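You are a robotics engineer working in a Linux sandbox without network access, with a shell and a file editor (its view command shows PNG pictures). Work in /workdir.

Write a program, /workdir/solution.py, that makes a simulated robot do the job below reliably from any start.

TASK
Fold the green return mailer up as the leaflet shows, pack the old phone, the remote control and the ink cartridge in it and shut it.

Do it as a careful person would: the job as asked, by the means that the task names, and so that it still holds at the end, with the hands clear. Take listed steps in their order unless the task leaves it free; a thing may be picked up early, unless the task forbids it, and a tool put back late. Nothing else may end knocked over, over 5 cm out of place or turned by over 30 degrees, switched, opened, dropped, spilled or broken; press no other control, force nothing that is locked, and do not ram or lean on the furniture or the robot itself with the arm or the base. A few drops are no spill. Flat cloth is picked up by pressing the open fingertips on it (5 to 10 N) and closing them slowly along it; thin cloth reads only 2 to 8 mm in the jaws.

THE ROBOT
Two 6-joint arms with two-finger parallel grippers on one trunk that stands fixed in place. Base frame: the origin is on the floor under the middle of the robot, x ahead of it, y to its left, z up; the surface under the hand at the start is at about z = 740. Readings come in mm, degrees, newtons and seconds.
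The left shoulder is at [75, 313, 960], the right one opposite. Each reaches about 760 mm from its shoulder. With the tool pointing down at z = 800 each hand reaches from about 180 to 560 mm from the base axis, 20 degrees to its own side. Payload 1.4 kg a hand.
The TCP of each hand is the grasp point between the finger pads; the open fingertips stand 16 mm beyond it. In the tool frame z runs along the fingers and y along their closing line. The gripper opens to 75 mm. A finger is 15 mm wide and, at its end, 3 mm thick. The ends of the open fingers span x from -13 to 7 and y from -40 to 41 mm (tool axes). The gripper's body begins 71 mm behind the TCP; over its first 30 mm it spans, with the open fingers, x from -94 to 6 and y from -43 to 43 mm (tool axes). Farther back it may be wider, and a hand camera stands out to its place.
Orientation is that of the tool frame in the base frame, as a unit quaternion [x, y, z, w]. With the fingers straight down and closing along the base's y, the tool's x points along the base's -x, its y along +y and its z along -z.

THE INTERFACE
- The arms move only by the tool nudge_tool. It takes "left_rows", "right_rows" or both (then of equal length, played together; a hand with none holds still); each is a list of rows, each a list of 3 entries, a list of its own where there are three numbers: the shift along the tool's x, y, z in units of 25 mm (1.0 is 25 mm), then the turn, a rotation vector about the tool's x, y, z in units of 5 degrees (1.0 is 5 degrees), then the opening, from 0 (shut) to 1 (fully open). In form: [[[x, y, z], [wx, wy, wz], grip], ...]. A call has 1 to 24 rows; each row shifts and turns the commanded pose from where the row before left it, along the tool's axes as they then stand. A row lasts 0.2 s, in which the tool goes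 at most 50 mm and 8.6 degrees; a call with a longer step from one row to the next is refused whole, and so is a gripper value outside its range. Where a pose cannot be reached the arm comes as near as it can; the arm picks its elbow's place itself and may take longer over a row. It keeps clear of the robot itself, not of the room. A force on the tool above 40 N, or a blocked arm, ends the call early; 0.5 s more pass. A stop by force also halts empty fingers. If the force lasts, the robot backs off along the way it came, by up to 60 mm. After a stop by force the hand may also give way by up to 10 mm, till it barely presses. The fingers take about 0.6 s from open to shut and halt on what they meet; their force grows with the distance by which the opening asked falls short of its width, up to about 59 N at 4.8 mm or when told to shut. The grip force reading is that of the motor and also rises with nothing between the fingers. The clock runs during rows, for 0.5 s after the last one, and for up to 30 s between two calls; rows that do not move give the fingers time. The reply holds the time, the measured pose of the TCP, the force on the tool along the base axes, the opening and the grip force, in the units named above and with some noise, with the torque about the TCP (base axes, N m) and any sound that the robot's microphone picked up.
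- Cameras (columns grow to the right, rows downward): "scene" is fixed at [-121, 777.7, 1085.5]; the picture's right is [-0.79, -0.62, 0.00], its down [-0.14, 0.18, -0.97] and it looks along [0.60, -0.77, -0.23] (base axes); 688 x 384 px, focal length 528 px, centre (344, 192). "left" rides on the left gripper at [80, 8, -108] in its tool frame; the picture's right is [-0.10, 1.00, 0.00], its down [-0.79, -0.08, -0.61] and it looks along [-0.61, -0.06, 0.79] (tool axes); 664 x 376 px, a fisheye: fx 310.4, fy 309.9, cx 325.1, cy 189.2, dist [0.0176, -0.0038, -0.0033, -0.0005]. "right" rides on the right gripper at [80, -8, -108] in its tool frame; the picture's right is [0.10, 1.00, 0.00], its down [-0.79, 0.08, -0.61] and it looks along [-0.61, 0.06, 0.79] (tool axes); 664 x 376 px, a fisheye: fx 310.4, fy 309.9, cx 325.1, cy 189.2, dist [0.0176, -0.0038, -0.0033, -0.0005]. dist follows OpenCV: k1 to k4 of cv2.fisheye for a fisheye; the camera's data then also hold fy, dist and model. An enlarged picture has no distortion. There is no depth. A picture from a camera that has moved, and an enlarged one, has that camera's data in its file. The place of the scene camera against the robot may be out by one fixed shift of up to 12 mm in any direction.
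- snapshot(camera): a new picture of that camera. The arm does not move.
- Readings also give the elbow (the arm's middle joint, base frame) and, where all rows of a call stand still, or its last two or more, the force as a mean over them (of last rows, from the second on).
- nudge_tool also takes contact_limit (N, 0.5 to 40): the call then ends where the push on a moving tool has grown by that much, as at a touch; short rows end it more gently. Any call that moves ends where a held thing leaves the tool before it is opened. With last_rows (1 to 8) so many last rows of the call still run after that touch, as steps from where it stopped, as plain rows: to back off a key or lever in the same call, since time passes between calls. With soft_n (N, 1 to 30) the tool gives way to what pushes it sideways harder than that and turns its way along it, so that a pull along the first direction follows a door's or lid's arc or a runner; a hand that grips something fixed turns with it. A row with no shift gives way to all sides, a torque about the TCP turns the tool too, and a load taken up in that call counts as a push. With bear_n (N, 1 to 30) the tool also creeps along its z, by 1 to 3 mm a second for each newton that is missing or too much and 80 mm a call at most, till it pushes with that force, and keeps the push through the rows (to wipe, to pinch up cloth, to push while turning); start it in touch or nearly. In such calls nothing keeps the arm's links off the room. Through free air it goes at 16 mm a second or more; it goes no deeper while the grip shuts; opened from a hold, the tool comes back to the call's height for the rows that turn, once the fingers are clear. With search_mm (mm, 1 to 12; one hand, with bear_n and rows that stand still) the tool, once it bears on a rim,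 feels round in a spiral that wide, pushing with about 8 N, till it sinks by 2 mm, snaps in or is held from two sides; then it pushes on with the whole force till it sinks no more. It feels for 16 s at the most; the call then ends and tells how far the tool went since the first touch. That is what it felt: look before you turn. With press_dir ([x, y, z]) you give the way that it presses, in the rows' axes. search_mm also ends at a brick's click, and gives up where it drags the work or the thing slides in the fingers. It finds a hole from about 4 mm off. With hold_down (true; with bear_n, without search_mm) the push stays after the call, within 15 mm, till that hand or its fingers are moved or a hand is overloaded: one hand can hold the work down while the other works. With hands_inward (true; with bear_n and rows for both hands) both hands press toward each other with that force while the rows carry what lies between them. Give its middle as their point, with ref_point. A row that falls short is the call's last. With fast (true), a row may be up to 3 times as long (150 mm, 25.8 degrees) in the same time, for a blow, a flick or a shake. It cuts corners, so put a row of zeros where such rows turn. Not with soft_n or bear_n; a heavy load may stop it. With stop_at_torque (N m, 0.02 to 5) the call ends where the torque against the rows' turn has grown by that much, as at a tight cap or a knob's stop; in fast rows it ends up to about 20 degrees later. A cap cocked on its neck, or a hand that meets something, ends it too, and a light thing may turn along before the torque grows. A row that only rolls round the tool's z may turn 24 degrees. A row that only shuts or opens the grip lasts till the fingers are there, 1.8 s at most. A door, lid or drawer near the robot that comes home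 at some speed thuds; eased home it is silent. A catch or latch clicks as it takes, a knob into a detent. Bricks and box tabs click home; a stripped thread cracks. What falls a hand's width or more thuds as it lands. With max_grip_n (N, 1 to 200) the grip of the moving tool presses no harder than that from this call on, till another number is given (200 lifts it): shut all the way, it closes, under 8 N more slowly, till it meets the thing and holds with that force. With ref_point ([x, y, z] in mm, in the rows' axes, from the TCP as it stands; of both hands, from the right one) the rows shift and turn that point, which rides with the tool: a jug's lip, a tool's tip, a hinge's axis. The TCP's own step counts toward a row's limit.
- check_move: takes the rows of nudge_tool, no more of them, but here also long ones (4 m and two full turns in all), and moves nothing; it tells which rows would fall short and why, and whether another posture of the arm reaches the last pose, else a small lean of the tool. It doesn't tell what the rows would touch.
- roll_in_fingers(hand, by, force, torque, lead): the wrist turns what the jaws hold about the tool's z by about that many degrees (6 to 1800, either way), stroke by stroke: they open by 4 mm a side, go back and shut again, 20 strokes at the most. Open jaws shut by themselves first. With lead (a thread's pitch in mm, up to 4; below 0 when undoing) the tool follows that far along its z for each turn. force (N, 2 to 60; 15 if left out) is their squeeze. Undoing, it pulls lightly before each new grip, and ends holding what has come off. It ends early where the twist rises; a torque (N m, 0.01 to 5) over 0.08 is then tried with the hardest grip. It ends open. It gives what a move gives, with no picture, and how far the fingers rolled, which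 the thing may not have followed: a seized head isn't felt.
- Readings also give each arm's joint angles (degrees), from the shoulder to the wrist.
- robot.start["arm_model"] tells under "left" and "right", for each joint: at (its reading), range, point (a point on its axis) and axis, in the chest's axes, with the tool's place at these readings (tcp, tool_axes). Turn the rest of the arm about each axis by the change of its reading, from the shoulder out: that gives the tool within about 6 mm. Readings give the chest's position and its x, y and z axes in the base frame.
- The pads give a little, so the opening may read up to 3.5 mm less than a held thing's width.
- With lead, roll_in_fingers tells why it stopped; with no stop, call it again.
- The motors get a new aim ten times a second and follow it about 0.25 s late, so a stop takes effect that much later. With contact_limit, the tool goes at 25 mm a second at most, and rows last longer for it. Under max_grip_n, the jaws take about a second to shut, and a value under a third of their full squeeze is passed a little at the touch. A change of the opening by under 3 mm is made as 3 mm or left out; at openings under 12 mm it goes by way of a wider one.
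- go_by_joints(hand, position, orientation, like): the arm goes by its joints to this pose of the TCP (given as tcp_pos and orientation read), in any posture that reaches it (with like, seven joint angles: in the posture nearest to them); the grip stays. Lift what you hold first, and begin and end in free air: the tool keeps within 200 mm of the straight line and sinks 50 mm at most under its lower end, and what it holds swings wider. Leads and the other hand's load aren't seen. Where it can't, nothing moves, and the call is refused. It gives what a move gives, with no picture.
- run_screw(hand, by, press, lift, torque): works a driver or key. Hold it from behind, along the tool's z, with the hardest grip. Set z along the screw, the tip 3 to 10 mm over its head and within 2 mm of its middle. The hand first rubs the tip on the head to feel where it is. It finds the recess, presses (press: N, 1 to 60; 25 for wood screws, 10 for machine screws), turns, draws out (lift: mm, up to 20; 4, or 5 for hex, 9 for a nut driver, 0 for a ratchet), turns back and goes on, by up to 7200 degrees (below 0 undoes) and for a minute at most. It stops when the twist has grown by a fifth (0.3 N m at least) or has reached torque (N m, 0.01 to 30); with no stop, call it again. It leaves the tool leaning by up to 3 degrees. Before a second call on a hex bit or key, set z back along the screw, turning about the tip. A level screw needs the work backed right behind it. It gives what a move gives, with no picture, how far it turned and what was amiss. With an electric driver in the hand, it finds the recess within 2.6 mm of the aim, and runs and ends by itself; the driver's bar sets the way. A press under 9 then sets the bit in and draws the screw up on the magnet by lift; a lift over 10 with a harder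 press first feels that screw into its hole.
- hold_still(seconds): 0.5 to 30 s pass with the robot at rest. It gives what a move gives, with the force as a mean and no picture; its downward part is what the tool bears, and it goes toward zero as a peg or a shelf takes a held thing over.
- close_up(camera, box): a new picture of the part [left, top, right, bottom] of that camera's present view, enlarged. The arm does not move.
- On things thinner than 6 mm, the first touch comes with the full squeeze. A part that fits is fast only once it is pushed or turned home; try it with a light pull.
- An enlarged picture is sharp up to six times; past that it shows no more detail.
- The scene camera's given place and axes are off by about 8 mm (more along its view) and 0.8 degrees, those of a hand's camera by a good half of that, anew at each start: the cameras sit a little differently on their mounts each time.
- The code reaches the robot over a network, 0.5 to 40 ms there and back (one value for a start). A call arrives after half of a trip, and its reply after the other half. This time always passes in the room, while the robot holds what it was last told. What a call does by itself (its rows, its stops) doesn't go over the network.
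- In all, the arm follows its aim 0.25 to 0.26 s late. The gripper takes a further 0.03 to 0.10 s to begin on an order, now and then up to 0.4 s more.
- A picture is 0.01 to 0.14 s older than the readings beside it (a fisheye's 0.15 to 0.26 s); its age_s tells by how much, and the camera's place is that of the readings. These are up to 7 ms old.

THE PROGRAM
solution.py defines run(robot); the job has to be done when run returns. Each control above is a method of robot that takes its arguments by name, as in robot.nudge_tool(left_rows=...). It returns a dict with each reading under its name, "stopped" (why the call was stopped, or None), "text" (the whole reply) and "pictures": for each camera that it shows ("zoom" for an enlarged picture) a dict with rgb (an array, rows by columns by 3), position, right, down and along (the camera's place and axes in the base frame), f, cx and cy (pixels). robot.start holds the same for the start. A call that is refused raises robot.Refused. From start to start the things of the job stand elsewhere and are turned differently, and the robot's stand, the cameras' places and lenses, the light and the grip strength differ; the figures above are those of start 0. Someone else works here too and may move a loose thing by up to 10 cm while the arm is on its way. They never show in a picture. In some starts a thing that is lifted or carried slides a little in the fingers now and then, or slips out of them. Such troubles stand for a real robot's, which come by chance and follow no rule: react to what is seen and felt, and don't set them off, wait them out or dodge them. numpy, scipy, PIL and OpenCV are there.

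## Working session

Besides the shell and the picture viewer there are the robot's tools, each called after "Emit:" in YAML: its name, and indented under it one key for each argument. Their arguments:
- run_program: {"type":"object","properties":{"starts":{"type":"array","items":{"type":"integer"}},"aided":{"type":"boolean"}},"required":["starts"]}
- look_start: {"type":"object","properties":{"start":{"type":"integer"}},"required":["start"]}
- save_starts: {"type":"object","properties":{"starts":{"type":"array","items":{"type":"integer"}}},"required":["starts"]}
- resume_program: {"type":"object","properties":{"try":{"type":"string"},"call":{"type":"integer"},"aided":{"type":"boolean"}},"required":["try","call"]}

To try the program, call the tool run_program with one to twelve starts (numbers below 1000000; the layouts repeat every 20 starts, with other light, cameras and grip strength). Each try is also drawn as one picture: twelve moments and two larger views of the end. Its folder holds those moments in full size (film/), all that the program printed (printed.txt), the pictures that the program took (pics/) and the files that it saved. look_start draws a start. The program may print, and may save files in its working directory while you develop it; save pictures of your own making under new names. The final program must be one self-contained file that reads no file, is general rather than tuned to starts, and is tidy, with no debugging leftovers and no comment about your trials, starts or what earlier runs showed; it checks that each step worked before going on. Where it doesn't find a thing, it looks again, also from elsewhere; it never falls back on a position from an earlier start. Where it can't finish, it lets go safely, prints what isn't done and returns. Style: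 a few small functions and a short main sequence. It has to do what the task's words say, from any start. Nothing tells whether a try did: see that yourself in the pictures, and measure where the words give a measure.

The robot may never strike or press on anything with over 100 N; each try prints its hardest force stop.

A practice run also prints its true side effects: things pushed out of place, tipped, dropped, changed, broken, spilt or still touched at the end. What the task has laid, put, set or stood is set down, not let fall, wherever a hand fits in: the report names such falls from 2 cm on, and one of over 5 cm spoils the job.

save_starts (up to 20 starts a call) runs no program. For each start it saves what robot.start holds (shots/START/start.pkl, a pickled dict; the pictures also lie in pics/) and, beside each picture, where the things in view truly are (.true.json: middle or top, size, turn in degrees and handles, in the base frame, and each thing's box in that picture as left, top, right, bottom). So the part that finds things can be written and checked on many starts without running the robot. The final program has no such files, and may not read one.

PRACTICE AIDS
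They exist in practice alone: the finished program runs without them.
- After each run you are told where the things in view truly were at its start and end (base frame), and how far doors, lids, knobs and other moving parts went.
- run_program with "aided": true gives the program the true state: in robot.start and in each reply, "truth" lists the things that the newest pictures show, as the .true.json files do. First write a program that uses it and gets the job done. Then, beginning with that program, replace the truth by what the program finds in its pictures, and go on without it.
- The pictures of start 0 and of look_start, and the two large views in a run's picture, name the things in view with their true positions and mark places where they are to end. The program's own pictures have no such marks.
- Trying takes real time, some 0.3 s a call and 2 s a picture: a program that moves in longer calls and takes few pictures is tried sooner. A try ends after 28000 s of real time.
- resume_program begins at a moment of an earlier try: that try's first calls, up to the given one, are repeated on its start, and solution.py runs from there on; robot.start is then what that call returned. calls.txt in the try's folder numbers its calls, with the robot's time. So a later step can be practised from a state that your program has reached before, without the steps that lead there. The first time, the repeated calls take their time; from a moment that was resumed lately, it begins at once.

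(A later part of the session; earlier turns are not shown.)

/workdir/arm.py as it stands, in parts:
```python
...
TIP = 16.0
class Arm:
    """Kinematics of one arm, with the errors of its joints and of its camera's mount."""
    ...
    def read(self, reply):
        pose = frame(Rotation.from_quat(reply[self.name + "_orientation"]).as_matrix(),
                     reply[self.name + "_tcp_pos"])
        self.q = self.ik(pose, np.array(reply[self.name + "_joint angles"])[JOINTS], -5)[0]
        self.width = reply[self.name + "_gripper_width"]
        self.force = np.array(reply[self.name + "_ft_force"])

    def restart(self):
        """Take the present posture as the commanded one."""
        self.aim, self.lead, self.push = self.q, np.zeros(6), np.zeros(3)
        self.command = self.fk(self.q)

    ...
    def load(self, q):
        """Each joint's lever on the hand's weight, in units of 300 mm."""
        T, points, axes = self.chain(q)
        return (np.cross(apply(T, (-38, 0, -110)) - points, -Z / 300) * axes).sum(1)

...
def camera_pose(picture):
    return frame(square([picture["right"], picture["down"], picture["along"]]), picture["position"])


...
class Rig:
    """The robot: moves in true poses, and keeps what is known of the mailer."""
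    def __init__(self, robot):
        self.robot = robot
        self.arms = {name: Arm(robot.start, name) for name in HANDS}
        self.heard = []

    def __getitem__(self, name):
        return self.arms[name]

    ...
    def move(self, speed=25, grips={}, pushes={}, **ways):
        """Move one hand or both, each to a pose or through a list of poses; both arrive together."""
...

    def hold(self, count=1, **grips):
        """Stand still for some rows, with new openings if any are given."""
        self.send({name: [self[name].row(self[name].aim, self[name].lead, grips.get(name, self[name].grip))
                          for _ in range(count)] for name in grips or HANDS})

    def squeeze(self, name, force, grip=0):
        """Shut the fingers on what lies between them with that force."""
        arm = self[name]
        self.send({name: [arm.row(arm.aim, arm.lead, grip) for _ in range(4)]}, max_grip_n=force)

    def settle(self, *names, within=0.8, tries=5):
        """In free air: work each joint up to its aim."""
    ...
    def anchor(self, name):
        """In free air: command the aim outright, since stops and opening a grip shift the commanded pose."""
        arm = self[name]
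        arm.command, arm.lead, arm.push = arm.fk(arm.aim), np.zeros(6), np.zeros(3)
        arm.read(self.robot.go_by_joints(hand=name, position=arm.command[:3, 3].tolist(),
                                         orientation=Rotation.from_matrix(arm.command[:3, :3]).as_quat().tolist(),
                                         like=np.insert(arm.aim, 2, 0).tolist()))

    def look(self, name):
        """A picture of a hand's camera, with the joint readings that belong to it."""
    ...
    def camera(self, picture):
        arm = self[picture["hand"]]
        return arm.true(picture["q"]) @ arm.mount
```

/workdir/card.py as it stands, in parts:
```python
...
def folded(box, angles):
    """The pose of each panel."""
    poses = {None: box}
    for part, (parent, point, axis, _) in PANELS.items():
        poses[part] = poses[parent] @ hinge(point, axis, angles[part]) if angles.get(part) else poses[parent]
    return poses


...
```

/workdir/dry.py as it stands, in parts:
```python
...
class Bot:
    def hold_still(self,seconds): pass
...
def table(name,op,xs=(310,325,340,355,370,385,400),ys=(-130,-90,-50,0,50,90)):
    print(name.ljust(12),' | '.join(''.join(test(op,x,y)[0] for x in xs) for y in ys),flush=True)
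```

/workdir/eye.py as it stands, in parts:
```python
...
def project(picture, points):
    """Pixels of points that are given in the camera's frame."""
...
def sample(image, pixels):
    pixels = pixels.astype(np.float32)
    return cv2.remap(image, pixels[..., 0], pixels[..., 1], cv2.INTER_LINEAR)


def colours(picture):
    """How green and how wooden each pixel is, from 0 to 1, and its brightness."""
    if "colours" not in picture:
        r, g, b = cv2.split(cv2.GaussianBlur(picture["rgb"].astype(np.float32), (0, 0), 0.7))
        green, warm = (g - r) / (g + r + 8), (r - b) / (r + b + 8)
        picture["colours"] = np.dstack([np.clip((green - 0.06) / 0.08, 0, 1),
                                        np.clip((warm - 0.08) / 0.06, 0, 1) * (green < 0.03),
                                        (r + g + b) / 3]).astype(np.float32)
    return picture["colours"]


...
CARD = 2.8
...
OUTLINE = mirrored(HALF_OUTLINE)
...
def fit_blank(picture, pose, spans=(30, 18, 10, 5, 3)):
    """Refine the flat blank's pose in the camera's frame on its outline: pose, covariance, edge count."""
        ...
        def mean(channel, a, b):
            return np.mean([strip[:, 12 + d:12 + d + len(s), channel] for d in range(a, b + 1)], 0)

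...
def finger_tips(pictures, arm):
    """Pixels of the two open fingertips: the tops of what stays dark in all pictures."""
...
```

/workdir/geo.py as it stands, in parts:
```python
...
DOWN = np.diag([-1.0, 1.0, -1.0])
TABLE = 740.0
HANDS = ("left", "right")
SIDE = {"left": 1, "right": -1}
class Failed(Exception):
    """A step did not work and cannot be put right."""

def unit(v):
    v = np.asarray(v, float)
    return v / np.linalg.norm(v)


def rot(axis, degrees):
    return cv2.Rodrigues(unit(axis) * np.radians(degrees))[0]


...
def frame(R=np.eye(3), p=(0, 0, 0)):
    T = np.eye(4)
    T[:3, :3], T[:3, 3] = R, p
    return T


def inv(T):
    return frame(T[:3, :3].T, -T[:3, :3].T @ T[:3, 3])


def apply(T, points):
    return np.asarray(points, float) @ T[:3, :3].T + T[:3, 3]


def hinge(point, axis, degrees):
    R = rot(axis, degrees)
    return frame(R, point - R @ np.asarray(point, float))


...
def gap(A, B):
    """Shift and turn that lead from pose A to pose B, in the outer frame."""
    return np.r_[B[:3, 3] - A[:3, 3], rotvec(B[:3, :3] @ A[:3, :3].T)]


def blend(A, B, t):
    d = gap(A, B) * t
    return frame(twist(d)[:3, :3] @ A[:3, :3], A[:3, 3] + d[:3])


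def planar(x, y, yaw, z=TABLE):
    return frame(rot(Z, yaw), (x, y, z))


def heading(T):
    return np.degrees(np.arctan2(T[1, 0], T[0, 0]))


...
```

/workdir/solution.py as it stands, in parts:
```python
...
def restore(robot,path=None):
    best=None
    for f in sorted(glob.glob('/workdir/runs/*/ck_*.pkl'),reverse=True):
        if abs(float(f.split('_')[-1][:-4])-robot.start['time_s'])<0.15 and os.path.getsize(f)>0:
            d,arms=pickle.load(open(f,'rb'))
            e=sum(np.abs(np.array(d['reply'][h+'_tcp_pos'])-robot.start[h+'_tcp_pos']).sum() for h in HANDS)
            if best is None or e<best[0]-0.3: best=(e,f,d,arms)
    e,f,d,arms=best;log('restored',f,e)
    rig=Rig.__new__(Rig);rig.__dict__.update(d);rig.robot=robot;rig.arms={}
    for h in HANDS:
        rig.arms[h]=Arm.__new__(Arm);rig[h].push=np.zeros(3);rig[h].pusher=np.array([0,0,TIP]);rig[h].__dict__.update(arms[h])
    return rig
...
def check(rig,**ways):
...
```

```bash
cd /workdir && cat > moves.py <<'E'
from card import *
# --------------------------------------------------------------- basic moves


def other(name):
    return HANDS[name == "left"]


def tool(p, lean=0, toward=0, yaw=0, at=(0, 0, TIP)):
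    """The hand with its point `at` on p, turned by yaw and leaning toward the heading `toward`."""
    R = rot(rot(Z, toward) @ Y, lean) @ rot(Z, yaw) @ DOWN
    return frame(R, np.array(p, float) - R @ np.array(at, float))


def standing(p, lean=0, toward=0, yaw=0):
    """The shut hand with the lowest corner of its fingertips at the height of p."""
    pose = tool(p, lean, toward, yaw)
    lowest = apply(pose, [(x, y, TIP) for x in (-5, 6) for y in (-2.5, 2.5)])[:, 2].min()
    return frame(p=(p[2] - lowest) * Z) @ pose


def raised(pose, height):
    return frame(p=height * Z) @ pose


def aloft(pose):
    return raised(pose, max(0, TABLE + 150 - pose[2, 3]))


def approach(rig, grip, **poses):
    """Come to the poses from above."""
    rig.move(speed=40, grips={name: grip for name in poses},
             **{name: [aloft(blend(rig[name].goal, pose, 0.85)), pose] for name, pose in poses.items()})


def press(rig, force, **poses):
    """Set shut fingertips down from above and keep them bearing down."""
    approach(rig, 0, **{name: raised(p, 40) for name, p in poses.items()})
    rig.move(speed=12, **{name: raised(p, 6) for name, p in poses.items()})
    rig.settle(*poses, within=1.5, tries=2)
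    rig.move(speed=4, **{name: raised(p, -0.5) for name, p in poses.items()})
    for share in (min(3, force), force):
        rig.bear(**{name: -share * Z for name in poses})


def lift(rig, height, *names):
    """Stop bearing down and rise."""
    for name in names:
        rig[name].push, rig[name].pusher = 0 * Z, TIP * Z
    rig.move(speed=15, **{name: raised(rig[name].goal, height) for name in names})


def pinch(rig, name, grasp, opening=0.5, force=200):
    """Come along the fingers' length and take card between them."""
    approach(rig, opening, **{name: grasp @ frame(p=-60 * Z)})
    rig.settle(name, within=2, tries=2)
    rig.move(speed=12, **{name: grasp})
    rig.squeeze(name, force)
    check(rig[name].width > 1.2, "the fingers found no card")


def let_go(rig, name, back=85):
    """Open a pinch a little, draw the fingers back along their length and park."""
    arm = rig[name]
    rig.bear(**{name: 0 * Z})
    rig.hold(2, **{name: max(arm.grip, min(1, (arm.width + 18) / 75))})
    arm.pusher = TIP * Z
    rig.move(speed=20, **{name: arm.goal @ frame(p=-back * Z)})
    park(rig, name)


def lookout(rig, name):
    s = SIDE[name]
    return tool((320, np.clip(rig.box[1, 3], -120, 40) + s * 250, TABLE + 220), 20, s * 100, -s * 80)


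def park(rig, *names):
    """Go up and aside, to where the hands' cameras see the mailer."""
    names = [name for name in names if np.abs(gap(rig[name].goal, lookout(rig, name))).max() > 25]
    for name in names:
        rig[name].push, rig[name].pusher = 0 * Z, TIP * Z
    if names:
        rig.move(speed=40, **{name: aloft(rig[name].goal) for name in names})
        rig.move(speed=40, grips={name: 1 for name in names}, **{name: lookout(rig, name) for name in names})
    for name in names:
        rig.anchor(name)


def track(rig, hands=HANDS, worked=()):
    """Look where the mailer is and how far its panels are folded."""
    park(rig, *hands)
    angles = {**{part: 0 for part in worked}, **rig.angle}
    for turn in (0, 25, -25):
        if turn:
            rig.move(speed=40, **{name: raised(lookout(rig, name), 30) @ frame(rot(Z, turn)) for name in hands})
        pictures = [rig.look(name) for name in hands]
        for anywhere in (False, True):
            box, angle, quality = fit_mailer(pictures, rig.box, angles, worked, anywhere)
            if quality > 0.88:
                rig.box, rig.angle = box, angle
                return
    raise Failed("the mailer is not to be seen as it should be")


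def attempt(rig, what, done, step, *args, worked=()):
    """Repeat a step till the cameras show that it has worked."""
    for _ in range(4):
        if done():
            return
        try:
            step(rig, *args)
        except (Failed, rig.robot.Refused) as trouble:
            print("%s: %s" % (what, trouble))
            back_off(rig, *HANDS)
        track(rig, worked=worked)
    check(done(), what)


def back_off(rig, *names):
    """After a mishap: let go of everything and draw back."""
    for name in names:
        for _ in range(3):
            try:
                if np.abs(gap(rig[name].pose, lookout(rig, name))).max() > 25:
                    let_go(rig, name, 70 * (rig[name].pose[2, 3] < TABLE + 230))
                break
            except (Failed, rig.robot.Refused):
                rig[name].restart()
E
cat > table.py <<'E'
from moves import *
# ---------------------------------------------------- the table and the blank

HIGH_VIEWS = [((300, 220, 950), 0, 0, 0), ((350, 200, 940), 25, 180, 0), ((330, 70, 930), 15, 150, -20)]
LOW_VIEWS = [((290, 130, 900), 0, 0, 0), ((250, 120, 810), 25, 90, -20), ((400, 100, 820), 20, 0, -80),
             ((330, 20, 830), 25, 150, -30), ((380, 130, 800), 15, -90, 30), ((260, 50, 850), 10, 180, -100),
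             ((400, 130, 860), 30, 60, -60)]
CELL = 4
CELLS = np.dstack(np.meshgrid(np.arange(100, 900, CELL), np.arange(-600, 600, CELL), indexing="ij"))


def tour(rig, name, views):
    """Pictures of one hand from its lookout and from the given poses."""
    s, pictures = SIDE[name], [rig.look(name)]
    for (x, y, z), lean, toward, yaw in views:
        y = s * y + np.clip(rig.box[1, 3], -60, 0)
        rig.move(speed=40, **{name: tool((x, y, z), lean, s * toward, s * yaw)})
        rig.hold(1)
        pictures.append(rig.look(name))
    park(rig, name)
    return pictures


def survey(rig, views):
    """Calibrate both arms on pictures of the flat blank, and so find it; gives the pictures."""
    for _ in range(3):
        park(rig, *HANDS)
        tours = {name: tour(rig, name, views) for name in HANDS}
        pictures, good = tours["left"] + tours["right"], []
        for picture in pictures:
            box = fit_mailer([picture], rig.box, {}, anywhere=True)[0]
            picture["blank"], picture["spread"], edges = fit_blank(picture, picture["into"] @ box)
            if edges > 80:
                good.append(picture)
                rig.box = box
        if len(good) > 0.7 * len(pictures):
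            tips = {name: (tours[name][0], finger_tips(tours[name], rig[name])) for name in HANDS}
            rig.box, misses = calibrate(rig, good, tips, rig.box)
            if np.mean(np.abs(misses) > 5) < 0.03:
                return [dict(picture, into=inv(rig.camera(picture))) for picture in pictures]
    raise Failed("the flat mailer was not found")


def from_above(pictures, height):
    """Each picture's colours on the cells of a level plane; -1 where it does not see them."""
    maps = []
    for picture in pictures:
        points = apply(picture["into"], np.dstack([CELLS, np.full(CELLS.shape[:2], TABLE + height)]))
        pixels = project(picture, points)
        seen = (points[..., 2] > 0) & (pixels > 1).all(2) & (pixels < np.array(picture["rgb"].shape[1::-1]) - 2).all(2)
        maps.append(np.where(seen[..., None], sample(colours(picture), pixels), -1))
    return np.array(maps)


def footprint(box, margin):
    """The cells that the flat blank covers, with a margin."""
    corners = (apply(box, np.c_[OUTLINE, 0 * OUTLINE[:, 0]])[:, :2] - CELLS[0, 0]) / CELL
    outside = cv2.fillPoly(np.ones(CELLS.shape[:2], np.uint8), [np.round(corners[:, ::-1]).astype(np.int32)], 0)
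    return cv2.distanceTransform(outside, cv2.DIST_L2, 3) * CELL <= margin


def plan(rig, pictures):
    """Note the table's left edge, and choose a free place for the blank in good reach of both hands."""
    wood = from_above(pictures, 0)[..., 1].max(0)
    x, y = CELLS[:, 0, 0], CELLS[0, :, 1]
    taken = (wood >= 0) & (wood < 0.5) & ~footprint(rig.box, 8) & (x > 285)[:, None]
    beyond = (taken[(x > 300) & (x < 620)].mean(0) > 0.7) & (y > 150)
    rig.edge = y[beyond][0] if beyond.any() else y[-1]

    def cost(place):
        box = planar(*place, 0)
        room = footprint(box, 4)
        for spot in apply(box, [(u, s * v, 0) for u, v in ((0, 262), (85, 158)) for s in (1, -1)]):
            room |= np.linalg.norm(CELLS - spot[:2], axis=2) < 22
        return (taken & room).sum() + ((place[0] - 348) / 5) ** 2 + (place[1] / 20) ** 2

    return planar(*min(((a, b) for a in range(328, 357, 4) for b in range(-120, 41, 8)), key=cost), 0)


def drag(rig, goal):
    """Draw the flat blank to the goal by two fingertips on its side walls."""
    def tips(box):
        return {name: standing(apply(box, (25, s * 150, CARD)), yaw=-s * 70) for name, s in SIDE.items()}

    start, end = tips(rig.box), tips(goal)
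    press(rig, 5, **start)
    rig.move(speed=8, pushes={name: -5 * Z + 1.3 * unit(end[name][:3, 3] - start[name][:3, 3]) for name in HANDS},
             **{name: tips(blend(rig.box, goal, 1))[name] for name in HANDS})
    for _ in range(3):
        rig.hold(2)
        short = {name: (end[name][:3, 3] - rig[name].pose[:3, 3]) * (1, 1, 0) for name in HANDS}
        if max(map(np.linalg.norm, short.values())) < 3:
            break
        rig.move(speed=4, **{name: frame(p=0.7 * short[name]) @ rig[name].goal for name in HANDS})
    rig.move(speed=8, pushes={name: -4 * Z for name in HANDS},
             **{name: [frame(p=gap(rig[name].goal, rig[name].pose)[:3] * (1, 1, 0)) @ rig[name].goal] * 2 for name in HANDS})
    lift(rig, 60, *HANDS)


def stands_at(rig, goal, within=7):
    off = gap(rig.box, goal)
    return np.linalg.norm(off[:2]) < within and abs(off[5]) < within / 3


def lay_out(rig):
    """Find the blank, bring it to a good place and calibrate the arms on it there."""
    rig.move(speed=40, **{name: frame(p=min(0, 280 - rig[name].goal[0, 3]) * X) @ rig[name].goal for name in HANDS})
    goal = plan(rig, survey(rig, HIGH_VIEWS))
    attempt(rig, "bringing the blank into place", lambda: stands_at(rig, goal), drag, goal)
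    survey(rig, LOW_VIEWS)
E
python3 - <<'E'
import os;os.chdir('/workdir')
s=open('geo.py').read()
s=s.replace('''def unit(v):''','''def check(condition, trouble):
    if not condition:
        raise Failed(trouble)


def unit(v):''')
open('geo.py','w').write(s)
s=open('arm.py').read()
s=s.replace('''        self.heard = []

''','''        self.heard = []
        self.box, self.angle, self.edge = planar(340, 0, 0), {}, None

''',1)
s=s.replace('''    def hold(self, count=1''','''    def bear(self, **pushes):
        """Change the forces with which hands push, where they are."""
        self.move(pushes=pushes, **{name: [self[name].goal] * 3 for name in pushes})

    def hold(self, count=1''')
open('arm.py','w').write(s)
s=open('eye.py').read()
s=s.replace('np.clip((green - 0.06) / 0.08, 0, 1),','np.clip((green - 0.06) / 0.08, 0, 1) * (b < g),')
open('eye.py','w').write(s)
s=open('table.py').read().replace("**{name: tips(blend(rig.box, goal, 1))[name] for name in HANDS})","**end)")
open('table.py','w').write(s)
E
cat > fold.py <<'E'
from table import *
# ---------------------------------------------------------- creasing flaps


class Flap:
    """A flap of the blank and the hand that works it from its free edge; H lies in the crease, x outward."""

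    def __init__(self, rig, name, part, crease, length, yaw, lean=10, tilt=0):
        self.rig, self.name, self.arm, self.part = rig, name, rig[name], part
        self.crease, self.length, self.yaw, self.lean, self.tilt = planar(*crease, 0), length, yaw, lean, tilt

    @property
    def H(self):
        return self.rig.box @ self.crease

    def tip(self, x, z, lean, y):
        """The hand with the fingertip that lies y toward the crease from its middle at (x, z)."""
        corner = (6, np.sign(self.yaw) * y, TIP)
        return self.H @ tool((x, 0, z), lean, 0, self.yaw, corner) @ hinge(corner, Y, -self.tilt)

    def pad(self, radius, angle, up=0):
        """The open hand with its outer pad, `up` above the tip, on a point of the flap."""
        x, _, z = rot(Y, -angle) @ X * radius - up * rot(Y, self.lean) @ Z
        return self.tip(x, z, self.lean, -37.5)

    def go(self, speed, way, push=(0, 0, 0), angle=0):
        self.rig.move(speed=speed, pushes={self.name: self.H[:3, :3] @ rot(Y, -angle) @ push}, **{self.name: way})

    def prise(self, top):
        """Lift the flat flap: one fingertip bears on the card by the crease while the other pad takes the edge."""
        rig, arm, name = self.rig, self.arm, self.name
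        opening = min(75, self.length + 4)
        foot = self.length + 7 - opening

        def bear(angles, force, share):
            arm.pusher = np.array([6, np.sign(self.yaw) * share * arm.width / 2, TIP])
            self.go(8, [self.tip(foot, CARD - 0.5, 2.8 - a, arm.width / 2) for a in angles], -force * Z)

        above = self.tip(foot, CARD, 2.8, opening / 2)
        approach(rig, opening / 75, **{name: raised(above, 70)})
        self.go(12, raised(above, 6))
        rig.settle(name)
        bear([0, 0, 0], 4, 0)
        bear([0, 0, 0], 15, 0)
        rig.squeeze(name, 6, (self.length - foot - 12) / 75)
        bear([0, 0, 0], 15, 0.6)
        bear([2, 4, 6], 15, 1)
        bear(np.linspace(10, top, 6), 15, 1)
        self.go(4, raised(arm.goal, 3))
        rig.hold(3, **{name: 1})
        arm.pusher = TIP * Z
        self.go(20, raised(self.pad(self.length + 6, 0), 40))

    def start(self, top):
        """Prise the flap up unless it stands open already."""
        if self.rig.angle.get(self.part, 0) < 8:
            self.prise(top)
            track(self.rig, [other(self.name)], [self.part])
            check(self.rig.angle[self.part] > 6, "the flap did not come up")
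        else:
            approach(self.rig, 1, **{self.name: raised(self.pad(self.length + 6, 0), 80)})

    def carry(self, start, top=70):
        """Put the outer pad behind the edge of the flap, which stands at `start` degrees, and carry it up."""
        up = min(self.length * np.sin(np.radians(start)) - 1, 27)
        self.go(12, frame(p=self.H[:3, 0] * 8) @ self.pad(self.length, start, up))
        self.go(4, self.pad(self.length, start, up), (-4, 0, 0))
        self.go(8, [self.pad(self.length, a, up) for a in np.linspace(min(start + 10, top), top, 5)], (-1.5, 0, 3), top)

    def angle(self):
        """How far the outer fingertip has pushed the flap over, when that is beyond upright."""
        x, _, z = apply(inv(self.H) @ self.arm.pose, (6, -np.sign(self.yaw) * self.arm.width / 2, TIP))
        return np.degrees(np.arctan2(z - CARD / 2, x) + CARD / 2 / np.hypot(x, z)) % 360

    def overfold(self, top, seconds, force):
        """Push the flap far past upright and keep it there, so that it springs back to upright."""
        self.carry(np.clip(self.rig.angle[self.part], 12, 70))
        aim, radius = top - 6, self.length - 12
        self.go(8, [self.pad(radius, angle) for angle in np.linspace(90, aim, 4)], force * Z, aim)
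        for _ in range(5):
            self.rig.hold(1)
            short = top - self.angle()
            if short < 2:
                break
            aim += min(short, 10)
            self.go(8, self.pad(radius, aim), force * Z, aim)
        self.rig.robot.hold_still(seconds=seconds)
        lift(self.rig, self.length + 10, self.name)


def pin(rig, name, u, v, lean, force, z=CARD):
    """Hold the mailer down with a hand that leans to its own side; v counts toward that side."""
    s = SIDE[name]
    press(rig, force, **{name: rig.box @ standing((u, s * v, z), lean, s * 90, 0)})


def near_hand(rig):
    return HANDS[int(rig.box[1, 3] < 0)]


def front_wall(rig):
    name = near_hand(rig)
    flap = Flap(rig, name, "front", (-56.5, SIDE[name] * 45, 180), 73.2, SIDE[name] * 90, lean=4)
    flap.start(34)
    pin(rig, other(name), 30, 45, 35, 22)
    flap.overfold(140, 25, 3.5)
    lift(rig, 60, other(name))


def back_ear(rig, name):
    s = SIDE[name]
    flap = Flap(rig, name, name + " back ear", (82, s * 95, s * 90), 52, -s * 90, tilt=15)
    flap.start(34)
    pin(rig, other(name), 5, 50, 25, 20)
    flap.overfold(152, 3, 1.5)
    lift(rig, 60, other(name))


def front_ear(rig, name):
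    """Pinch an ear of the standing front wall and turn it far inward with the wrist."""
    s, part = SIDE[name], name + " front ear"
    wall = rig.box @ hinge((-56.5, 0, CARD / 2), Y, rig.angle["front"] - 90)
    crease = np.array([apply(inv(rig.box) @ wall, (-56.5, 0, 42))[0] + 2, s * 95, 42])

    def at(angle, turn=0):
        return rig.box @ hinge(crease, Z, -s * angle) @ tool(crease + s * 32 * Y, yaw=s * (90 - turn))

    pin(rig, other(name), 0, 135, 20, 15)
    approach(rig, 0.55, **{name: raised(at(0, 20), 50)})
    rig.move(speed=12, **{name: at(0, 20)})
    rig.move(speed=4, grips={name: 0.1}, **{name: at(20)})
    rig.squeeze(name, 200)
    rig.move(speed=12, **{name: [at(angle) for angle in np.linspace(20, 150, 14)]})
    check(rig[name].width > 1.2, "the ear is not in the fingers")
    rig.robot.hold_still(seconds=12)
    rig.move(speed=12, **{name: [at(angle) for angle in np.linspace(150, 88, 7)]})
    rig.hold(2, **{name: 0.3})
    rig.angle[part] = 88
    lift(rig, 60, *HANDS)


def curl(rig, name):
    """Bend both creases of a side so far that its inner wall can be rolled over later."""
    s = SIDE[name]
    flap = Flap(rig, name, name + " inner", (0, s * 174.7, s * 90), 74.7, -s * 90)
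    flap.start(38)
    pin(rig, other(name), 0, 0, 20, 20)
    flap.carry(10, 65)
    flap.go(16, [flap.pad(flap.length, 45, 13), flap.pad(flap.length + 12, 25, 13)])
    flap.carry(22, 70)

    def on_inner_wall(outer, inner):
        x, _, z = rot(Y, -outer) @ X * 76.5 + rot(Y, -outer - inner) @ X * 50
        return flap.tip(x - 76.5, z, 15, -37.5)

    way = [on_inner_wall(*angles) for angles in ((5, 75), (15, 80), (30, 85), (45, 95))]
    for pose in way:
        flap.go(8, pose, (-2, 0, 0))
    flap.go(16, [way[2], frame(p=rig.box[:3, 1] * s * 30) @ way[2]])
    lift(rig, 60, *HANDS)


def crease_flaps(rig):
    def beyond(part, angle):
        return lambda: rig.angle.get(part, 0) > angle

    attempt(rig, "folding the front wall", beyond("front", 72), front_wall, worked=["front"])
    for ear, step in (("back ear", back_ear), ("front ear", front_ear)):
        for name in HANDS:
            part = name + " " + ear
            attempt(rig, "folding the " + part, beyond(part, 68), step, name, worked=[part] * (step is back_ear))
    for name in HANDS:
        attempt(rig, "curling the %s side" % name, beyond(name + " outer", 12), curl, name,
                worked=[name + " outer", name + " inner"])
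E
cat > dev.py <<'E'
import pickle, glob, os, time, traceback, sys
np.set_printoptions(precision=1, suppress=True, linewidth=220)
def log(*a):
    with open('log.txt','a') as f: print(*a,file=f)
def brief(*a):
    log('##',*a)
print_=print
SHORT={'front wall':'F','back wall':'B','lid':'Lid','tuck flap':'Tuck'}
PART={'front':'F','back':'B','lid':'Lid','tuck':'Tuck'}
for _h in HANDS:
    for _t,_p,_k in(('front ear','front ear','fe'),('back ear','back ear','be'),('outer wall','outer','o'),('wall top','top','t'),('inner wall','inner','i'),('lid wing','wing','w')):
        SHORT[_h+' '+_t]=PART[_h+' '+_p]=_h[0]+_k
def I(v): return '['+' '.join('%d'%round(x) for x in v)+']'
def absorb(rig,reply):
    T=rig.__dict__.setdefault('truth',{})
    for x in reply.get('truth',[]):
        k=x['name'].replace('green return mailer ','')
        if k in SHORT: T[SHORT[k]]=x['now']
        elif k=='green return mailer': T['box']=(*x['centre'],x['yaw']+90,x['tilt'])
        elif k in('old phone','remote control','ink cartridge'): T[k.split()[-1][:4]]=(*x['centre'],x['yaw']+90,x.get('tilt',0))
def changes(rig):
    old=rig.__dict__.setdefault('old',{});ch=[]
    for k,a in rig.__dict__.get('truth',{}).items():
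        if np.abs(np.array(a)-np.array(old.get(k,0))).max()>1.5: ch.append('%s=%s'%(k,I(a) if np.ndim(a) else '%.0f'%a));old[k]=a
    return ' '.join(ch)
def who():
    f=sys._getframe(2);n=[]
    while f:
        c=f.f_code.co_name
        if c not in('play','move','_logged','_track','<module>','run','trial','attempt','go','bear','<lambda>','_survey') and f.f_globals is globals(): n.append(c)
        f=f.f_back
    return '<'.join(n[:2])
_send=Rig.send
def _logged(rig,rows,**o):
    try: return _send(rig,rows,**o)
    finally:
        absorb(rig,rig.reply);s=''
        for h in rows:
            a=rig[h];d=inv(rig.box)[:3,:3]@gap(a.goal,a.pose)[:3]
            s+=' %s%s o%s w%.1f'%(h[0].upper(),I(apply(inv(rig.box)@a.pose,TIP*Z)),I(d),a.width)
        snd=[str(v) for k,v in rig.reply.items() if 'sound' in k or 'hear' in k]
        log('%.0f'%rig.reply['time_s'],who()+s,changes(rig),*snd)
        t=[l[:90] for l in rig.reply['text'].split('\n') if 'stopped' in l or 'out of reach' in l]
        if t: brief('!',who(),t)
Rig.send=_logged
_look=Rig.look
def _looked(rig,name):
    snap=rig.robot.snapshot
    class R:
        def snapshot(s,**k):
            r=snap(**k);absorb(rig,r);return r
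    rob,rig.robot=rig.robot,R()
    try: p=_look(rig,name)
    finally: rig.robot=rob
    p['truth']=dict(rig.__dict__.get('truth',{}));rig.__dict__.setdefault('pics',[]).append(p);return p
Rig.look=_looked
def dump(rig,tag,**more):
    rig.n=rig.__dict__.get('n',0)+1
    pics=[{k:v for k,v in p.items() if k!='colours'} for p in rig.__dict__.pop('pics',[])]
    pickle.dump(dict(pics=pics,box=rig.box,angle=dict(rig.angle),off=rig.__dict__.get('off'),**more),open('d%02d_%s.pkl'%(rig.n,tag),'wb'))
def truebox(rig):
    b=rig.truth.get('box');return planar(b[0],b[1],b[3]) if b else rig.box
def mark(rig,name):
    rig.hold()
    d={k:v for k,v in rig.__dict__.items() if k not in('robot','arms','pics')}
    pickle.dump((d,{h:rig[h].__dict__ for h in HANDS}),open('ck_%s_%.1f.pkl'%(name,rig.reply['time_s']),'wb'))
def restore(robot):
    best=None
    for f in sorted(glob.glob('/workdir/runs/*/ck_*.pkl'),reverse=True):
        if abs(float(f.split('_')[-1][:-4])-robot.start['time_s'])<0.15 and os.path.getsize(f)>0:
            d,arms=pickle.load(open(f,'rb'))
            e=sum(np.abs(np.array(d['reply'][h+'_tcp_pos'])-robot.start[h+'_tcp_pos']).sum() for h in HANDS)
            if best is None or e<best[0]-0.3: best=(e,f,d,arms)
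    e,f,d,arms=best;log('restored',f,e)
    rig=Rig.__new__(Rig);rig.__dict__.update(d);rig.robot=robot;rig.arms={}
    for h in HANDS:
        rig.arms[h]=Arm.__new__(Arm);rig[h].__dict__.update(arms[h])
    return rig
_fit=fit_mailer
def fit_mailer(*a,**k):
    r=_fit(*a,**k);fit_mailer.q=r[2];return r
_track=track
def track(rig,hands=HANDS,worked=()):
    before=(rig.box,dict(rig.angle))
    try: _track(rig,hands,worked)
    finally:
        e=gap(rig.__dict__.get('off',np.eye(4))@truebox(rig),rig.box)
        T=rig.__dict__.get('truth',{})
        ang=' '.join('%s=%.0f/%.0f'%(PART[k],a,T.get(PART[k],np.nan)) for k,a in rig.angle.items() if k in worked or abs(a-T.get(PART[k],a))>4)
        brief('%.0f'%rig.reply['time_s'],who(),I([*rig.box[:2,3],heading(rig.box)]),'e%.1f,%.1f,%.1f q%.2f'%(*e[[0,1,5]],fit_mailer.q),ang)
        dump(rig,'track',before=before,worked=list(worked))
    if len(hands)==2: mark(rig,'t%d'%rig.n)
_cal=calibrate
def calibrate(*a):
    r=_cal(*a);calibrate.m=r[1];calibrate.n=len(a[1]);return r
_survey=survey
def survey(rig,views):
    try: r=_survey(rig,views)
    except Exception: dump(rig,'survey');raise
    rig.off=rig.box@inv(truebox(rig));m=calibrate.m
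    brief('survey n%d'%calibrate.n,I([*rig.box[:2,3],heading(rig.box)]),'off',gap(truebox(rig),rig.box)[[0,1,5]],'max %.1f rms %.2f'%(np.abs(m).max(),m[36:].std()),'tips',np.abs(m[-8:]).max().round(1))
    rig.pics=r;dump(rig,'survey',arms={h:rig[h].__dict__ for h in HANDS});mark(rig,'s%d'%rig.n);return r
_plan=plan
def plan(rig,p):
    g=_plan(rig,p);brief('plan',g[:2,3],'edge',rig.edge);return g
def print(*a,**k):
    if 'file' in k: return print_(*a,**k)
    brief('SAY',str(a[0]).split('\n')[0][:160])
def scene(rig,p=(0,0,40),size=160):
    c=rig.scene
    P=apply(inv(camera_pose(c)),apply(rig.box,p));x,y=project(c,P);w=size/P[2]*c['f']
    rig.robot.close_up(camera='scene',box=[int(max(0,x-w*1.4)),int(max(0,y-w)),int(min(688,x+w*1.4)),int(min(384,y+w))])
def run(robot):
    try:
        if robot.start['time_s']>1: rig=restore(robot)
        else: rig=Rig(robot);rig.scene={k:v for k,v in robot.start['pictures']['scene'].items() if k!='rgb'};absorb(rig,robot.start)
        trial(rig);brief('END',rig.truth and {k:round(v) for k,v in rig.truth.items() if np.ndim(v)==0})
    except (Failed,robot.Refused) as e: brief('FAILED',str(e)[:200],[(f.name,f.lineno) for f in traceback.extract_tb(e.__traceback__)[2:5]])
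    except Exception as e: brief(traceback.format_exc()[-700:])
E
sed -i 's/^print_=print$/import builtins;print_=builtins.print/' dev.py
cat > exp.py <<'E'
def trial(rig):
    if not rig.angle: lay_out(rig)
    crease_flaps(rig)
E
cat > build.py <<'E'
import sys,re
out=''
for f in sys.argv[1:]:
    out+=re.sub(r'^from (geo|arm|eye|dev|card|job|things|fold|lid|moves|table|tray) import \*\n','',open(f).read(),flags=re.M).strip('\n')+'\n\n\n'
open('solution.py','w').write(out.rstrip('\n')+'\n')
E
cat > b.sh <<'E'
#!/bin/bash
cd /workdir && python3 build.py geo.py arm.py eye.py card.py moves.py table.py fold.py $(ls tray.py things.py lid.py 2>/dev/null | sort -r) dev.py exp.py && python3 -c "import ast;ast.parse(open('solution.py').read())"
E
cat > last.sh <<'E'
#!/bin/bash
# brief logs of the newest N tries
for d in $(ls -d /workdir/runs/* | tail -${1:-1}); do echo "== $(basename $d)"; grep '^##' $d/log.txt | cut -c4-${2:-170}; done
E
cat > ck.sh <<'E'
#!/bin/bash
d=$(ls -d /workdir/runs/$1*)
for f in $(ls $d/ck_*.pkl | sort -t_ -k4 -n); do t=${f##*_}; t=${t%.pkl}; echo -n "$(basename $f .pkl | cut -c4-):$(grep " $t s nudge" $d/calls.txt | tail -1 | cut -d' ' -f1) "; done; echo
E
chmod +x *.sh; mv things.py lid.py keep/ ; ./b.sh
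```

```text
(no output)
```

Emit:
run_program:
  starts: [25,32,36]
  aided: true

```text
start 25: the program ran to its end; ended at 614 s after 436 calls; force stops 1, the hardest at 40 N; side effects: none; picture: runs/072_start25/film.png
truly, at the start (base frame, mm): green return mailer middle [303.0, 58.0, 741.0], turned -92.0 degrees; old phone middle [527.0, -242.0, 748.0], turned -64.0 degrees; green return mailer inside top [307.0, 57.0, 743.0], turned -92.0 degrees; remote control middle [517.0, 308.0, 748.0], turned -3.0 degrees; ink cartridge middle [599.0, 212.0, 748.0], turned -90.0 degrees; green return mailer right outer wall middle [298.0, -77.0, 741.0], turned to -0.0 degrees (shut 90.0, open 0.0); green return mailer right wall top middle [297.0, -117.0, 741.0], turned to 0.0 degrees (shut 90.0, open 0.0); green return mailer right back ear middle [390.0, -66.0, 741.0], turned to 0.0 degrees (shut 90.0, open 0.0); green return mailer right inner wall middle [295.0, -156.0, 741.0], turned to 0.0 degrees (shut 90.0, open 0.0); green return mailer right front ear middle [207.0, -59.0, 741.0], turned to -0.0 degrees (shut 90.0, open 0.0); green return mailer back wall middle [397.0, 54.0, 741.0], turned to -0.0 degrees (shut 90.0, open 0.0); green return mailer right lid wing middle [483.0, -63.0, 741.0], turned to 0.0 degrees (shut 90.0, open 0.0); green return mailer left wall top middle [310.0, 232.0, 741.0], turned to 0.0 degrees (shut 90.0, open 0.0); green return mailer front wall middle [211.0, 61.0, 741.0], turned to -0.0 degrees (shut 90.0, open 0.0); green return mailer left inner wall middle [311.0, 271.0, 741.0], turned to 0.0 degrees (shut 90.0, open 0.0); green return mailer left outer wall middle [308.0, 192.0, 741.0], turned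 to -0.0 degrees (shut 90.0, open 0.0)
truly, at the end (base frame, mm): green return mailer middle [349.0, 12.0, 742.0], turned -90.0 degrees; old phone middle [527.0, -242.0, 748.0], turned -64.0 degrees; green return mailer inside top [353.0, 12.0, 743.0], turned -90.0 degrees; remote control middle [517.0, 308.0, 748.0], turned -3.0 degrees; ink cartridge middle [599.0, 212.0, 748.0], turned -90.0 degrees; green return mailer left inner wall middle [348.0, 202.0, 806.0], turned to 31.5 degrees (shut 90.0, open 0.0); green return mailer right inner wall middle [350.0, -177.0, 807.0], turned to 32.1 degrees (shut 90.0, open 0.0); green return mailer left wall top middle [348.0, 180.0, 774.0], turned to 1.1 degrees (shut 90.0, open 0.0); green return mailer right wall top middle [350.0, -155.0, 774.0], turned to 1.1 degrees (shut 90.0, open 0.0); green return mailer left front ear middle [312.0, 107.0, 780.0], turned to 89.3 degrees (shut 90.0, open 0.0); green return mailer left outer wall middle [348.0, 144.0, 757.0], turned to 24.9 degrees (shut 90.0, open 0.0); green return mailer right outer wall middle [350.0, -119.0, 757.0], turned to 25.4 degrees (shut 90.0, open 0.0); green return mailer right front ear middle [313.0, -83.0, 780.0], turned to 89.2 degrees (shut 90.0, open 0.0); green return mailer left back ear middle [440.0, 109.0, 767.0], turned to 87.3 degrees (shut 90.0, open 0.0); green return mailer right back ear middle [441.0, -83.0, 767.0], turned to 86.8 degrees (shut 90.0, open 0.0); green return mailer front wall middle [287.0, 12.0, 777.0], turned to 82.0 degrees (shut 90.0, open 0.0)
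truly, parts that move: green return mailer right outer wall turns from 90 (shut) to 0 (open) degrees: -0 at the start, -0.1 to 62.1 on the way, 25.4 at the end; green return mailer right wall top turns from 90 (shut) to 0 (open) degrees: 0 at the start, -0.6 to 13.7 on the way, 1.1 at the end; green return mailer right back ear turns from 90 (shut) to 0 (open) degrees: 0 at the start, -0.1 to 152 on the way, 86.8 at the end; green return mailer right inner wall turns from 90 (shut) to 0 (open) degrees: 0 at the start, -0.1 to 67.6 on the way, 32.1 at the end; green return mailer right front ear turns from 90 (shut) to 0 (open) degrees: -0 at the start, -5.5 to 150.5 on the way, 89.2 at the end; green return mailer back wall turns from 90 (shut) to 0 (open) degrees: -0 at the start, -0.1 to -0 on the way, -0 at the end; green return mailer right lid wing turns from 90 (shut) to 0 (open) degrees: 0 at the start, 0 to 0.7 on the way, 0.7 at the end; green return mailer left wall top turns from 90 (shut) to 0 (open) degrees: 0 at the start, -0.5 to 13.1 on the way, 1.1 at the end

start 32: the program ran to its end; ended at 126 s after 127 calls; force stops 0; side effects: none; picture: runs/072_start32/film.png
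truly, at the start (base frame, mm): green return mailer middle [249.0, 7.0, 741.0], turned -91.0 degrees; old phone middle [491.0, -282.0, 748.0], turned 36.0 degrees; green return mailer inside top [253.0, 7.0, 743.0], turned -91.0 degrees; remote control middle [571.0, 182.0, 748.0], turned -111.0 degrees; ink cartridge middle [495.0, 278.0, 748.0], turned 58.0 degrees; green return mailer right back ear middle [338.0, -114.0, 741.0], turned to 0.0 degrees (shut 90.0, open 0.0); green return mailer left back ear middle [342.0, 126.0, 741.0], turned to 0.0 degrees (shut 90.0, open 0.0); green return mailer right outer wall middle [246.0, -128.0, 741.0], turned to -0.0 degrees (shut 90.0, open 0.0); green return mailer right wall top middle [245.0, -167.0, 741.0], turned to 0.0 degrees (shut 90.0, open 0.0); green return mailer left wall top middle [252.0, 182.0, 741.0], turned to 0.0 degrees (shut 90.0, open 0.0); green return mailer left inner wall middle [252.0, 221.0, 741.0], turned to 0.0 degrees (shut 90.0, open 0.0); green return mailer left outer wall middle [251.0, 142.0, 741.0], turned to -0.0 degrees (shut 90.0, open 0.0); green return mailer left lid wing middle [434.0, 118.0, 741.0], turned to 0.0 degrees (shut 90.0, open 0.0); green return mailer right inner wall middle [245.0, -207.0, 741.0], turned to 0.0 degrees (shut 90.0, open 0.0); green return mailer right lid wing middle [430.0, -110.0, 741.0], turned to 0.0 degrees (shut 90.0, open 0.0); green return mailer back wall middle [342.0, 6.0, 741.0], turned to -0.0 degrees (shut 90.0, open 0.0)
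truly, at the end (base frame, mm): green return mailer middle [338.0, -19.0, 742.0], turned -90.0 degrees; old phone middle [491.0, -282.0, 748.0], turned 36.0 degrees; green return mailer inside top [342.0, -19.0, 743.0], turned -90.0 degrees; remote control middle [571.0, 182.0, 748.0], turned -111.0 degrees; ink cartridge middle [495.0, 278.0, 748.0], turned 58.0 degrees; green return mailer left inner wall middle [339.0, 195.0, 742.0], turned to -0.0 degrees (shut 90.0, open 0.0); green return mailer right inner wall middle [337.0, -233.0, 742.0], turned to -0.0 degrees (shut 90.0, open 0.0); green return mailer left wall top middle [338.0, 156.0, 742.0], turned to 0.2 degrees (shut 90.0, open 0.0); green return mailer right wall top middle [337.0, -193.0, 742.0], turned to 0.4 degrees (shut 90.0, open 0.0); green return mailer left outer wall middle [338.0, 116.0, 742.0], turned to 0.0 degrees (shut 90.0, open 0.0); green return mailer right outer wall middle [337.0, -154.0, 741.0], turned to -0.0 degrees (shut 90.0, open 0.0); green return mailer left front ear middle [247.0, 102.0, 742.0], turned to 0.0 degrees (shut 90.0, open 0.0); green return mailer right front ear middle [246.0, -138.0, 742.0], turned to 0.0 degrees (shut 90.0, open 0.0); green return mailer left back ear middle [430.0, 101.0, 742.0], turned to 0.1 degrees (shut 90.0, open 0.0); green return mailer right back ear middle [429.0, -139.0, 742.0], turned to 0.0 degrees (shut 90.0, open 0.0); green return mailer left lid wing middle [522.0, 95.0, 742.0], turned to 0.0 degrees (shut 90.0, open 0.0)
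truly, parts that move: green return mailer right back ear turns from 90 (shut) to 0 (open) degrees: 0 at the start, 0 to 0 on the way, 0 at the end; green return mailer left back ear turns from 90 (shut) to 0 (open) degrees: 0 at the start, 0 to 0.1 on the way, 0.1 at the end; green return mailer right outer wall turns from 90 (shut) to 0 (open) degrees: -0 at the start, -0 to -0 on the way, -0 at the end; green return mailer right wall top turns from 90 (shut) to 0 (open) degrees: 0 at the start, 0 to 0.4 on the way, 0.4 at the end; green return mailer left wall top turns from 90 (shut) to 0 (open) degrees: 0 at the start, 0 to 0.3 on the way, 0.2 at the end; green return mailer left inner wall turns from 90 (shut) to 0 (open) degrees: 0 at the start, 0 to 0 on the way, -0 at the end; green return mailer left outer wall turns from 90 (shut) to 0 (open) degrees: -0 at the start, -0 to -0 on the way, 0 at the end; green return mailer left lid wing turns from 90 (shut) to 0 (open) degrees: 0 at the start, 0 to 0 on the way, 0 at the end

start 36: the program ran to its end; ended at 115 s after 111 calls; force stops 0; side effects: none; picture: runs/072_start36/film.png
truly, at the start (base frame, mm): green return mailer middle [374.0, -157.0, 741.0], turned -74.0 degrees; old phone middle [514.0, -398.0, 748.0], turned 128.0 degrees; green return mailer inside top [378.0, -155.0, 743.0], turned -74.0 degrees; remote control middle [582.0, 76.0, 748.0], turned 66.0 degrees; ink cartridge middle [478.0, 102.0, 748.0], turned -3.0 degrees; green return mailer right front ear middle [318.0, -297.0, 741.0], turned to -0.0 degrees (shut 90.0, open 0.0); green return mailer front wall middle [285.0, -181.0, 741.0], turned to -0.0 degrees (shut 90.0, open 0.0); green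 return mailer right outer wall middle [411.0, -287.0, 741.0], turned to -0.0 degrees (shut 90.0, open 0.0); green return mailer right wall top middle [421.0, -325.0, 741.0], turned to 0.0 degrees (shut 90.0, open 0.0); green return mailer right inner wall middle [432.0, -363.0, 741.0], turned to 0.0 degrees (shut 90.0, open 0.0); green return mailer right back ear middle [495.0, -248.0, 741.0], turned to 0.0 degrees (shut 90.0, open 0.0); green return mailer left front ear middle [254.0, -65.0, 741.0], turned to -0.0 degrees (shut 90.0, open 0.0); green return mailer back wall middle [464.0, -132.0, 741.0], turned to -0.0 degrees (shut 90.0, open 0.0); green return mailer left outer wall middle [338.0, -27.0, 741.0], turned to -0.0 degrees (shut 90.0, open 0.0); green return mailer left wall top middle [328.0, 12.0, 741.0], turned to 0.0 degrees (shut 90.0, open 0.0); green return mailer left back ear middle [430.0, -16.0, 741.0], turned to 0.0 degrees (shut 90.0, open 0.0)
truly, at the end (base frame, mm): green return mailer middle [350.0, -26.0, 742.0], turned -91.0 degrees; old phone middle [514.0, -398.0, 748.0], turned 128.0 degrees; green return mailer inside top [354.0, -26.0, 743.0], turned -91.0 degrees; remote control middle [601.0, 105.0, 748.0], turned 40.0 degrees; ink cartridge middle [490.0, 146.0, 748.0], turned 9.0 degrees; green return mailer right front ear middle [256.0, -144.0, 742.0], turned to 0.0 degrees (shut 90.0, open 0.0); green return mailer right outer wall middle [347.0, -161.0, 741.0], turned to -0.0 degrees (shut 90.0, open 0.0); green return mailer right wall top middle [346.0, -201.0, 742.0], turned to 0.2 degrees (shut 90.0, open 0.0); green return mailer front wall middle [257.0, -24.0, 742.0], turned to 0.0 degrees (shut 90.0, open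 0.0); green return mailer right inner wall middle [346.0, -240.0, 742.0], turned to -0.0 degrees (shut 90.0, open 0.0); green return mailer right back ear middle [439.0, -148.0, 742.0], turned to 0.1 degrees (shut 90.0, open 0.0); green return mailer left inner wall middle [355.0, 188.0, 742.0], turned to -0.0 degrees (shut 90.0, open 0.0); green return mailer left wall top middle [354.0, 149.0, 742.0], turned to 0.4 degrees (shut 90.0, open 0.0); green return mailer back wall middle [443.0, -28.0, 742.0], turned to 0.0 degrees (shut 90.0, open 0.0); green return mailer left outer wall middle [353.0, 109.0, 741.0], turned to -0.0 degrees (shut 90.0, open 0.0); green return mailer left front ear middle [261.0, 96.0, 742.0], turned to 0.0 degrees (shut 90.0, open 0.0)
truly, parts that move: green return mailer right front ear turns from 90 (shut) to 0 (open) degrees: -0 at the start, -0 to -0 on the way, 0 at the end; green return mailer front wall turns from 90 (shut) to 0 (open) degrees: -0 at the start, -0 to -0 on the way, 0 at the end; green return mailer right outer wall turns from 90 (shut) to 0 (open) degrees: -0 at the start, -0 to -0 on the way, -0 at the end; green return mailer right wall top turns from 90 (shut) to 0 (open) degrees: 0 at the start, 0 to 0.2 on the way, 0.2 at the end; green return mailer right inner wall turns from 90 (shut) to 0 (open) degrees: 0 at the start, 0 to 0 on the way, -0 at the end; green return mailer right back ear turns from 90 (shut) to 0 (open) degrees: 0 at the start, 0 to 0.1 on the way, 0.1 at the end; green return mailer left front ear turns from 90 (shut) to 0 (open) degrees: -0 at the start, -0 to -0 on the way, 0 at the end; green return mailer back wall turns from 90 (shut) to 0 (open) degrees: -0 at the start, -0 to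 -0 on the way, 0 at the end
```

```bash
cd /workdir && ./last.sh 3
```

```text
== 072_start25
survey n8 [295 56 -3] off [-8.3 -2.3 -0.8] max 2.1 rms 0.87 tips 1.0
plan [348.   0.] edge 596
82 lay_out [339 8 0] e-0.9,0.2,0.4 q0.98 
105 lay_out [344 3 0] e-1.1,-0.3,-0.2 q0.98 
survey n16 [343 4 0] off [-10.8  -2.4  -1. ] max 4.5 rms 1.23 tips 1.7
190 start<front_wall [340 1 0] e-0.0,-3.1,-0.0 q0.97 F=13/11
! lift<overfold ['stopped in row 5 (right hand): the force on the tool passed its limit at 40 N (the reading']
SAY folding the front wall: a move was cut short: stopped in row 5 (right hand): the force on the tool passed its limit at 40 N (the readings are from after the sto
252 crease_flaps [340 6 -1] e-1.0,1.4,-0.2 q0.93 F=84/82
280 start<back_ear [342 3 -1] e0.6,-1.2,0.2 q0.96 lbe=6/12
SAY folding the left back ear: the flap did not come up
287 crease_flaps [341 5 0] e-0.2,0.2,0.6 q0.98 lbe=9/12
321 crease_flaps [341 4 0] e-0.6,-0.4,0.6 q0.98 lbe=94/88
352 start<back_ear [341 6 0] e0.4,1.3,0.6 q0.96 rbe=10/12 lbe=94/88
381 crease_flaps [344 5 0] e0.4,-0.8,0.6 q0.98 rbe=90/87 lbe=95/88
432 crease_flaps [342 7 0] e0.6,1.0,0.2 q0.98 rbe=91/87 lbe=95/88
484 crease_flaps [339 7 0] e0.2,1.1,0.6 q0.98 rbe=92/87 lbe=96/88
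514 start<curl [338 7 0] e-0.5,-1.9,0.6 q0.96 li=8/13 rbe=92/87 lbe=93/87
548 crease_flaps [338 1 0] e-0.3,0.5,0.2 q0.97 lo=36/26 li=4/32 rbe=92/87 lbe=94/87
580 start<curl [337 1 0] e-0.7,1.1,0.2 q0.94 ri=11/14 lo=36/25 li=4/32 rbe=92/87 lbe=94/87
612 crease_flaps [338 10 0] e-0.5,0.1,0.8 q0.96 ro=32/25 ri=13/32 lo=39/25 li=4/32 rbe=92/87 lbe=97/87
END {'ro': 25, 'rt': 1, 'rbe': 87, 'ri': 32, 'rfe': 89, 'B': 0, 'rw': 1, 'lt': 1, 'F': 82, 'li': 32, 'lo': 25, 'lbe': 87, 'lfe': 89, 'lw': 0, 'Lid': 0, 'Tuck': 0}
== 072_start32
survey n8 [251 9 0] off [2.2 2.1 0.6] max 43.7 rms 5.84 tips 43.7
plan [348. -16.] edge 596
56 lay_out [328 -13 0] e-0.6,-0.7,0.0 q0.96 
78 lay_out [340 -17 0] e0.3,-1.0,-0.2 q0.96 
101 lay_out [340 -17 0] e0.3,-1.0,-0.2 q0.96 
124 lay_out [341 -15 0] e0.1,0.6,-0.2 q0.96 
FAILED bringing the blank into place [('lay_out', 856), ('attempt', 734), ('check', 22)]
== 072_start36
survey n8 [379 -151 18] off [4.9 5.8 1.7] max 8.9 rms 1.90 tips 0.9
plan [348. -16.] edge 596
58 lay_out [346 -37 3] e-3.9,-0.2,0.4 q0.96 
80 lay_out [348 -21 1] e-2.9,-0.4,0.2 q0.96 
FAILED the right hand cannot reach [ 405. -121.  835.] [('lay_out', 857), ('survey', 1132), ('survey', 775)]
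```

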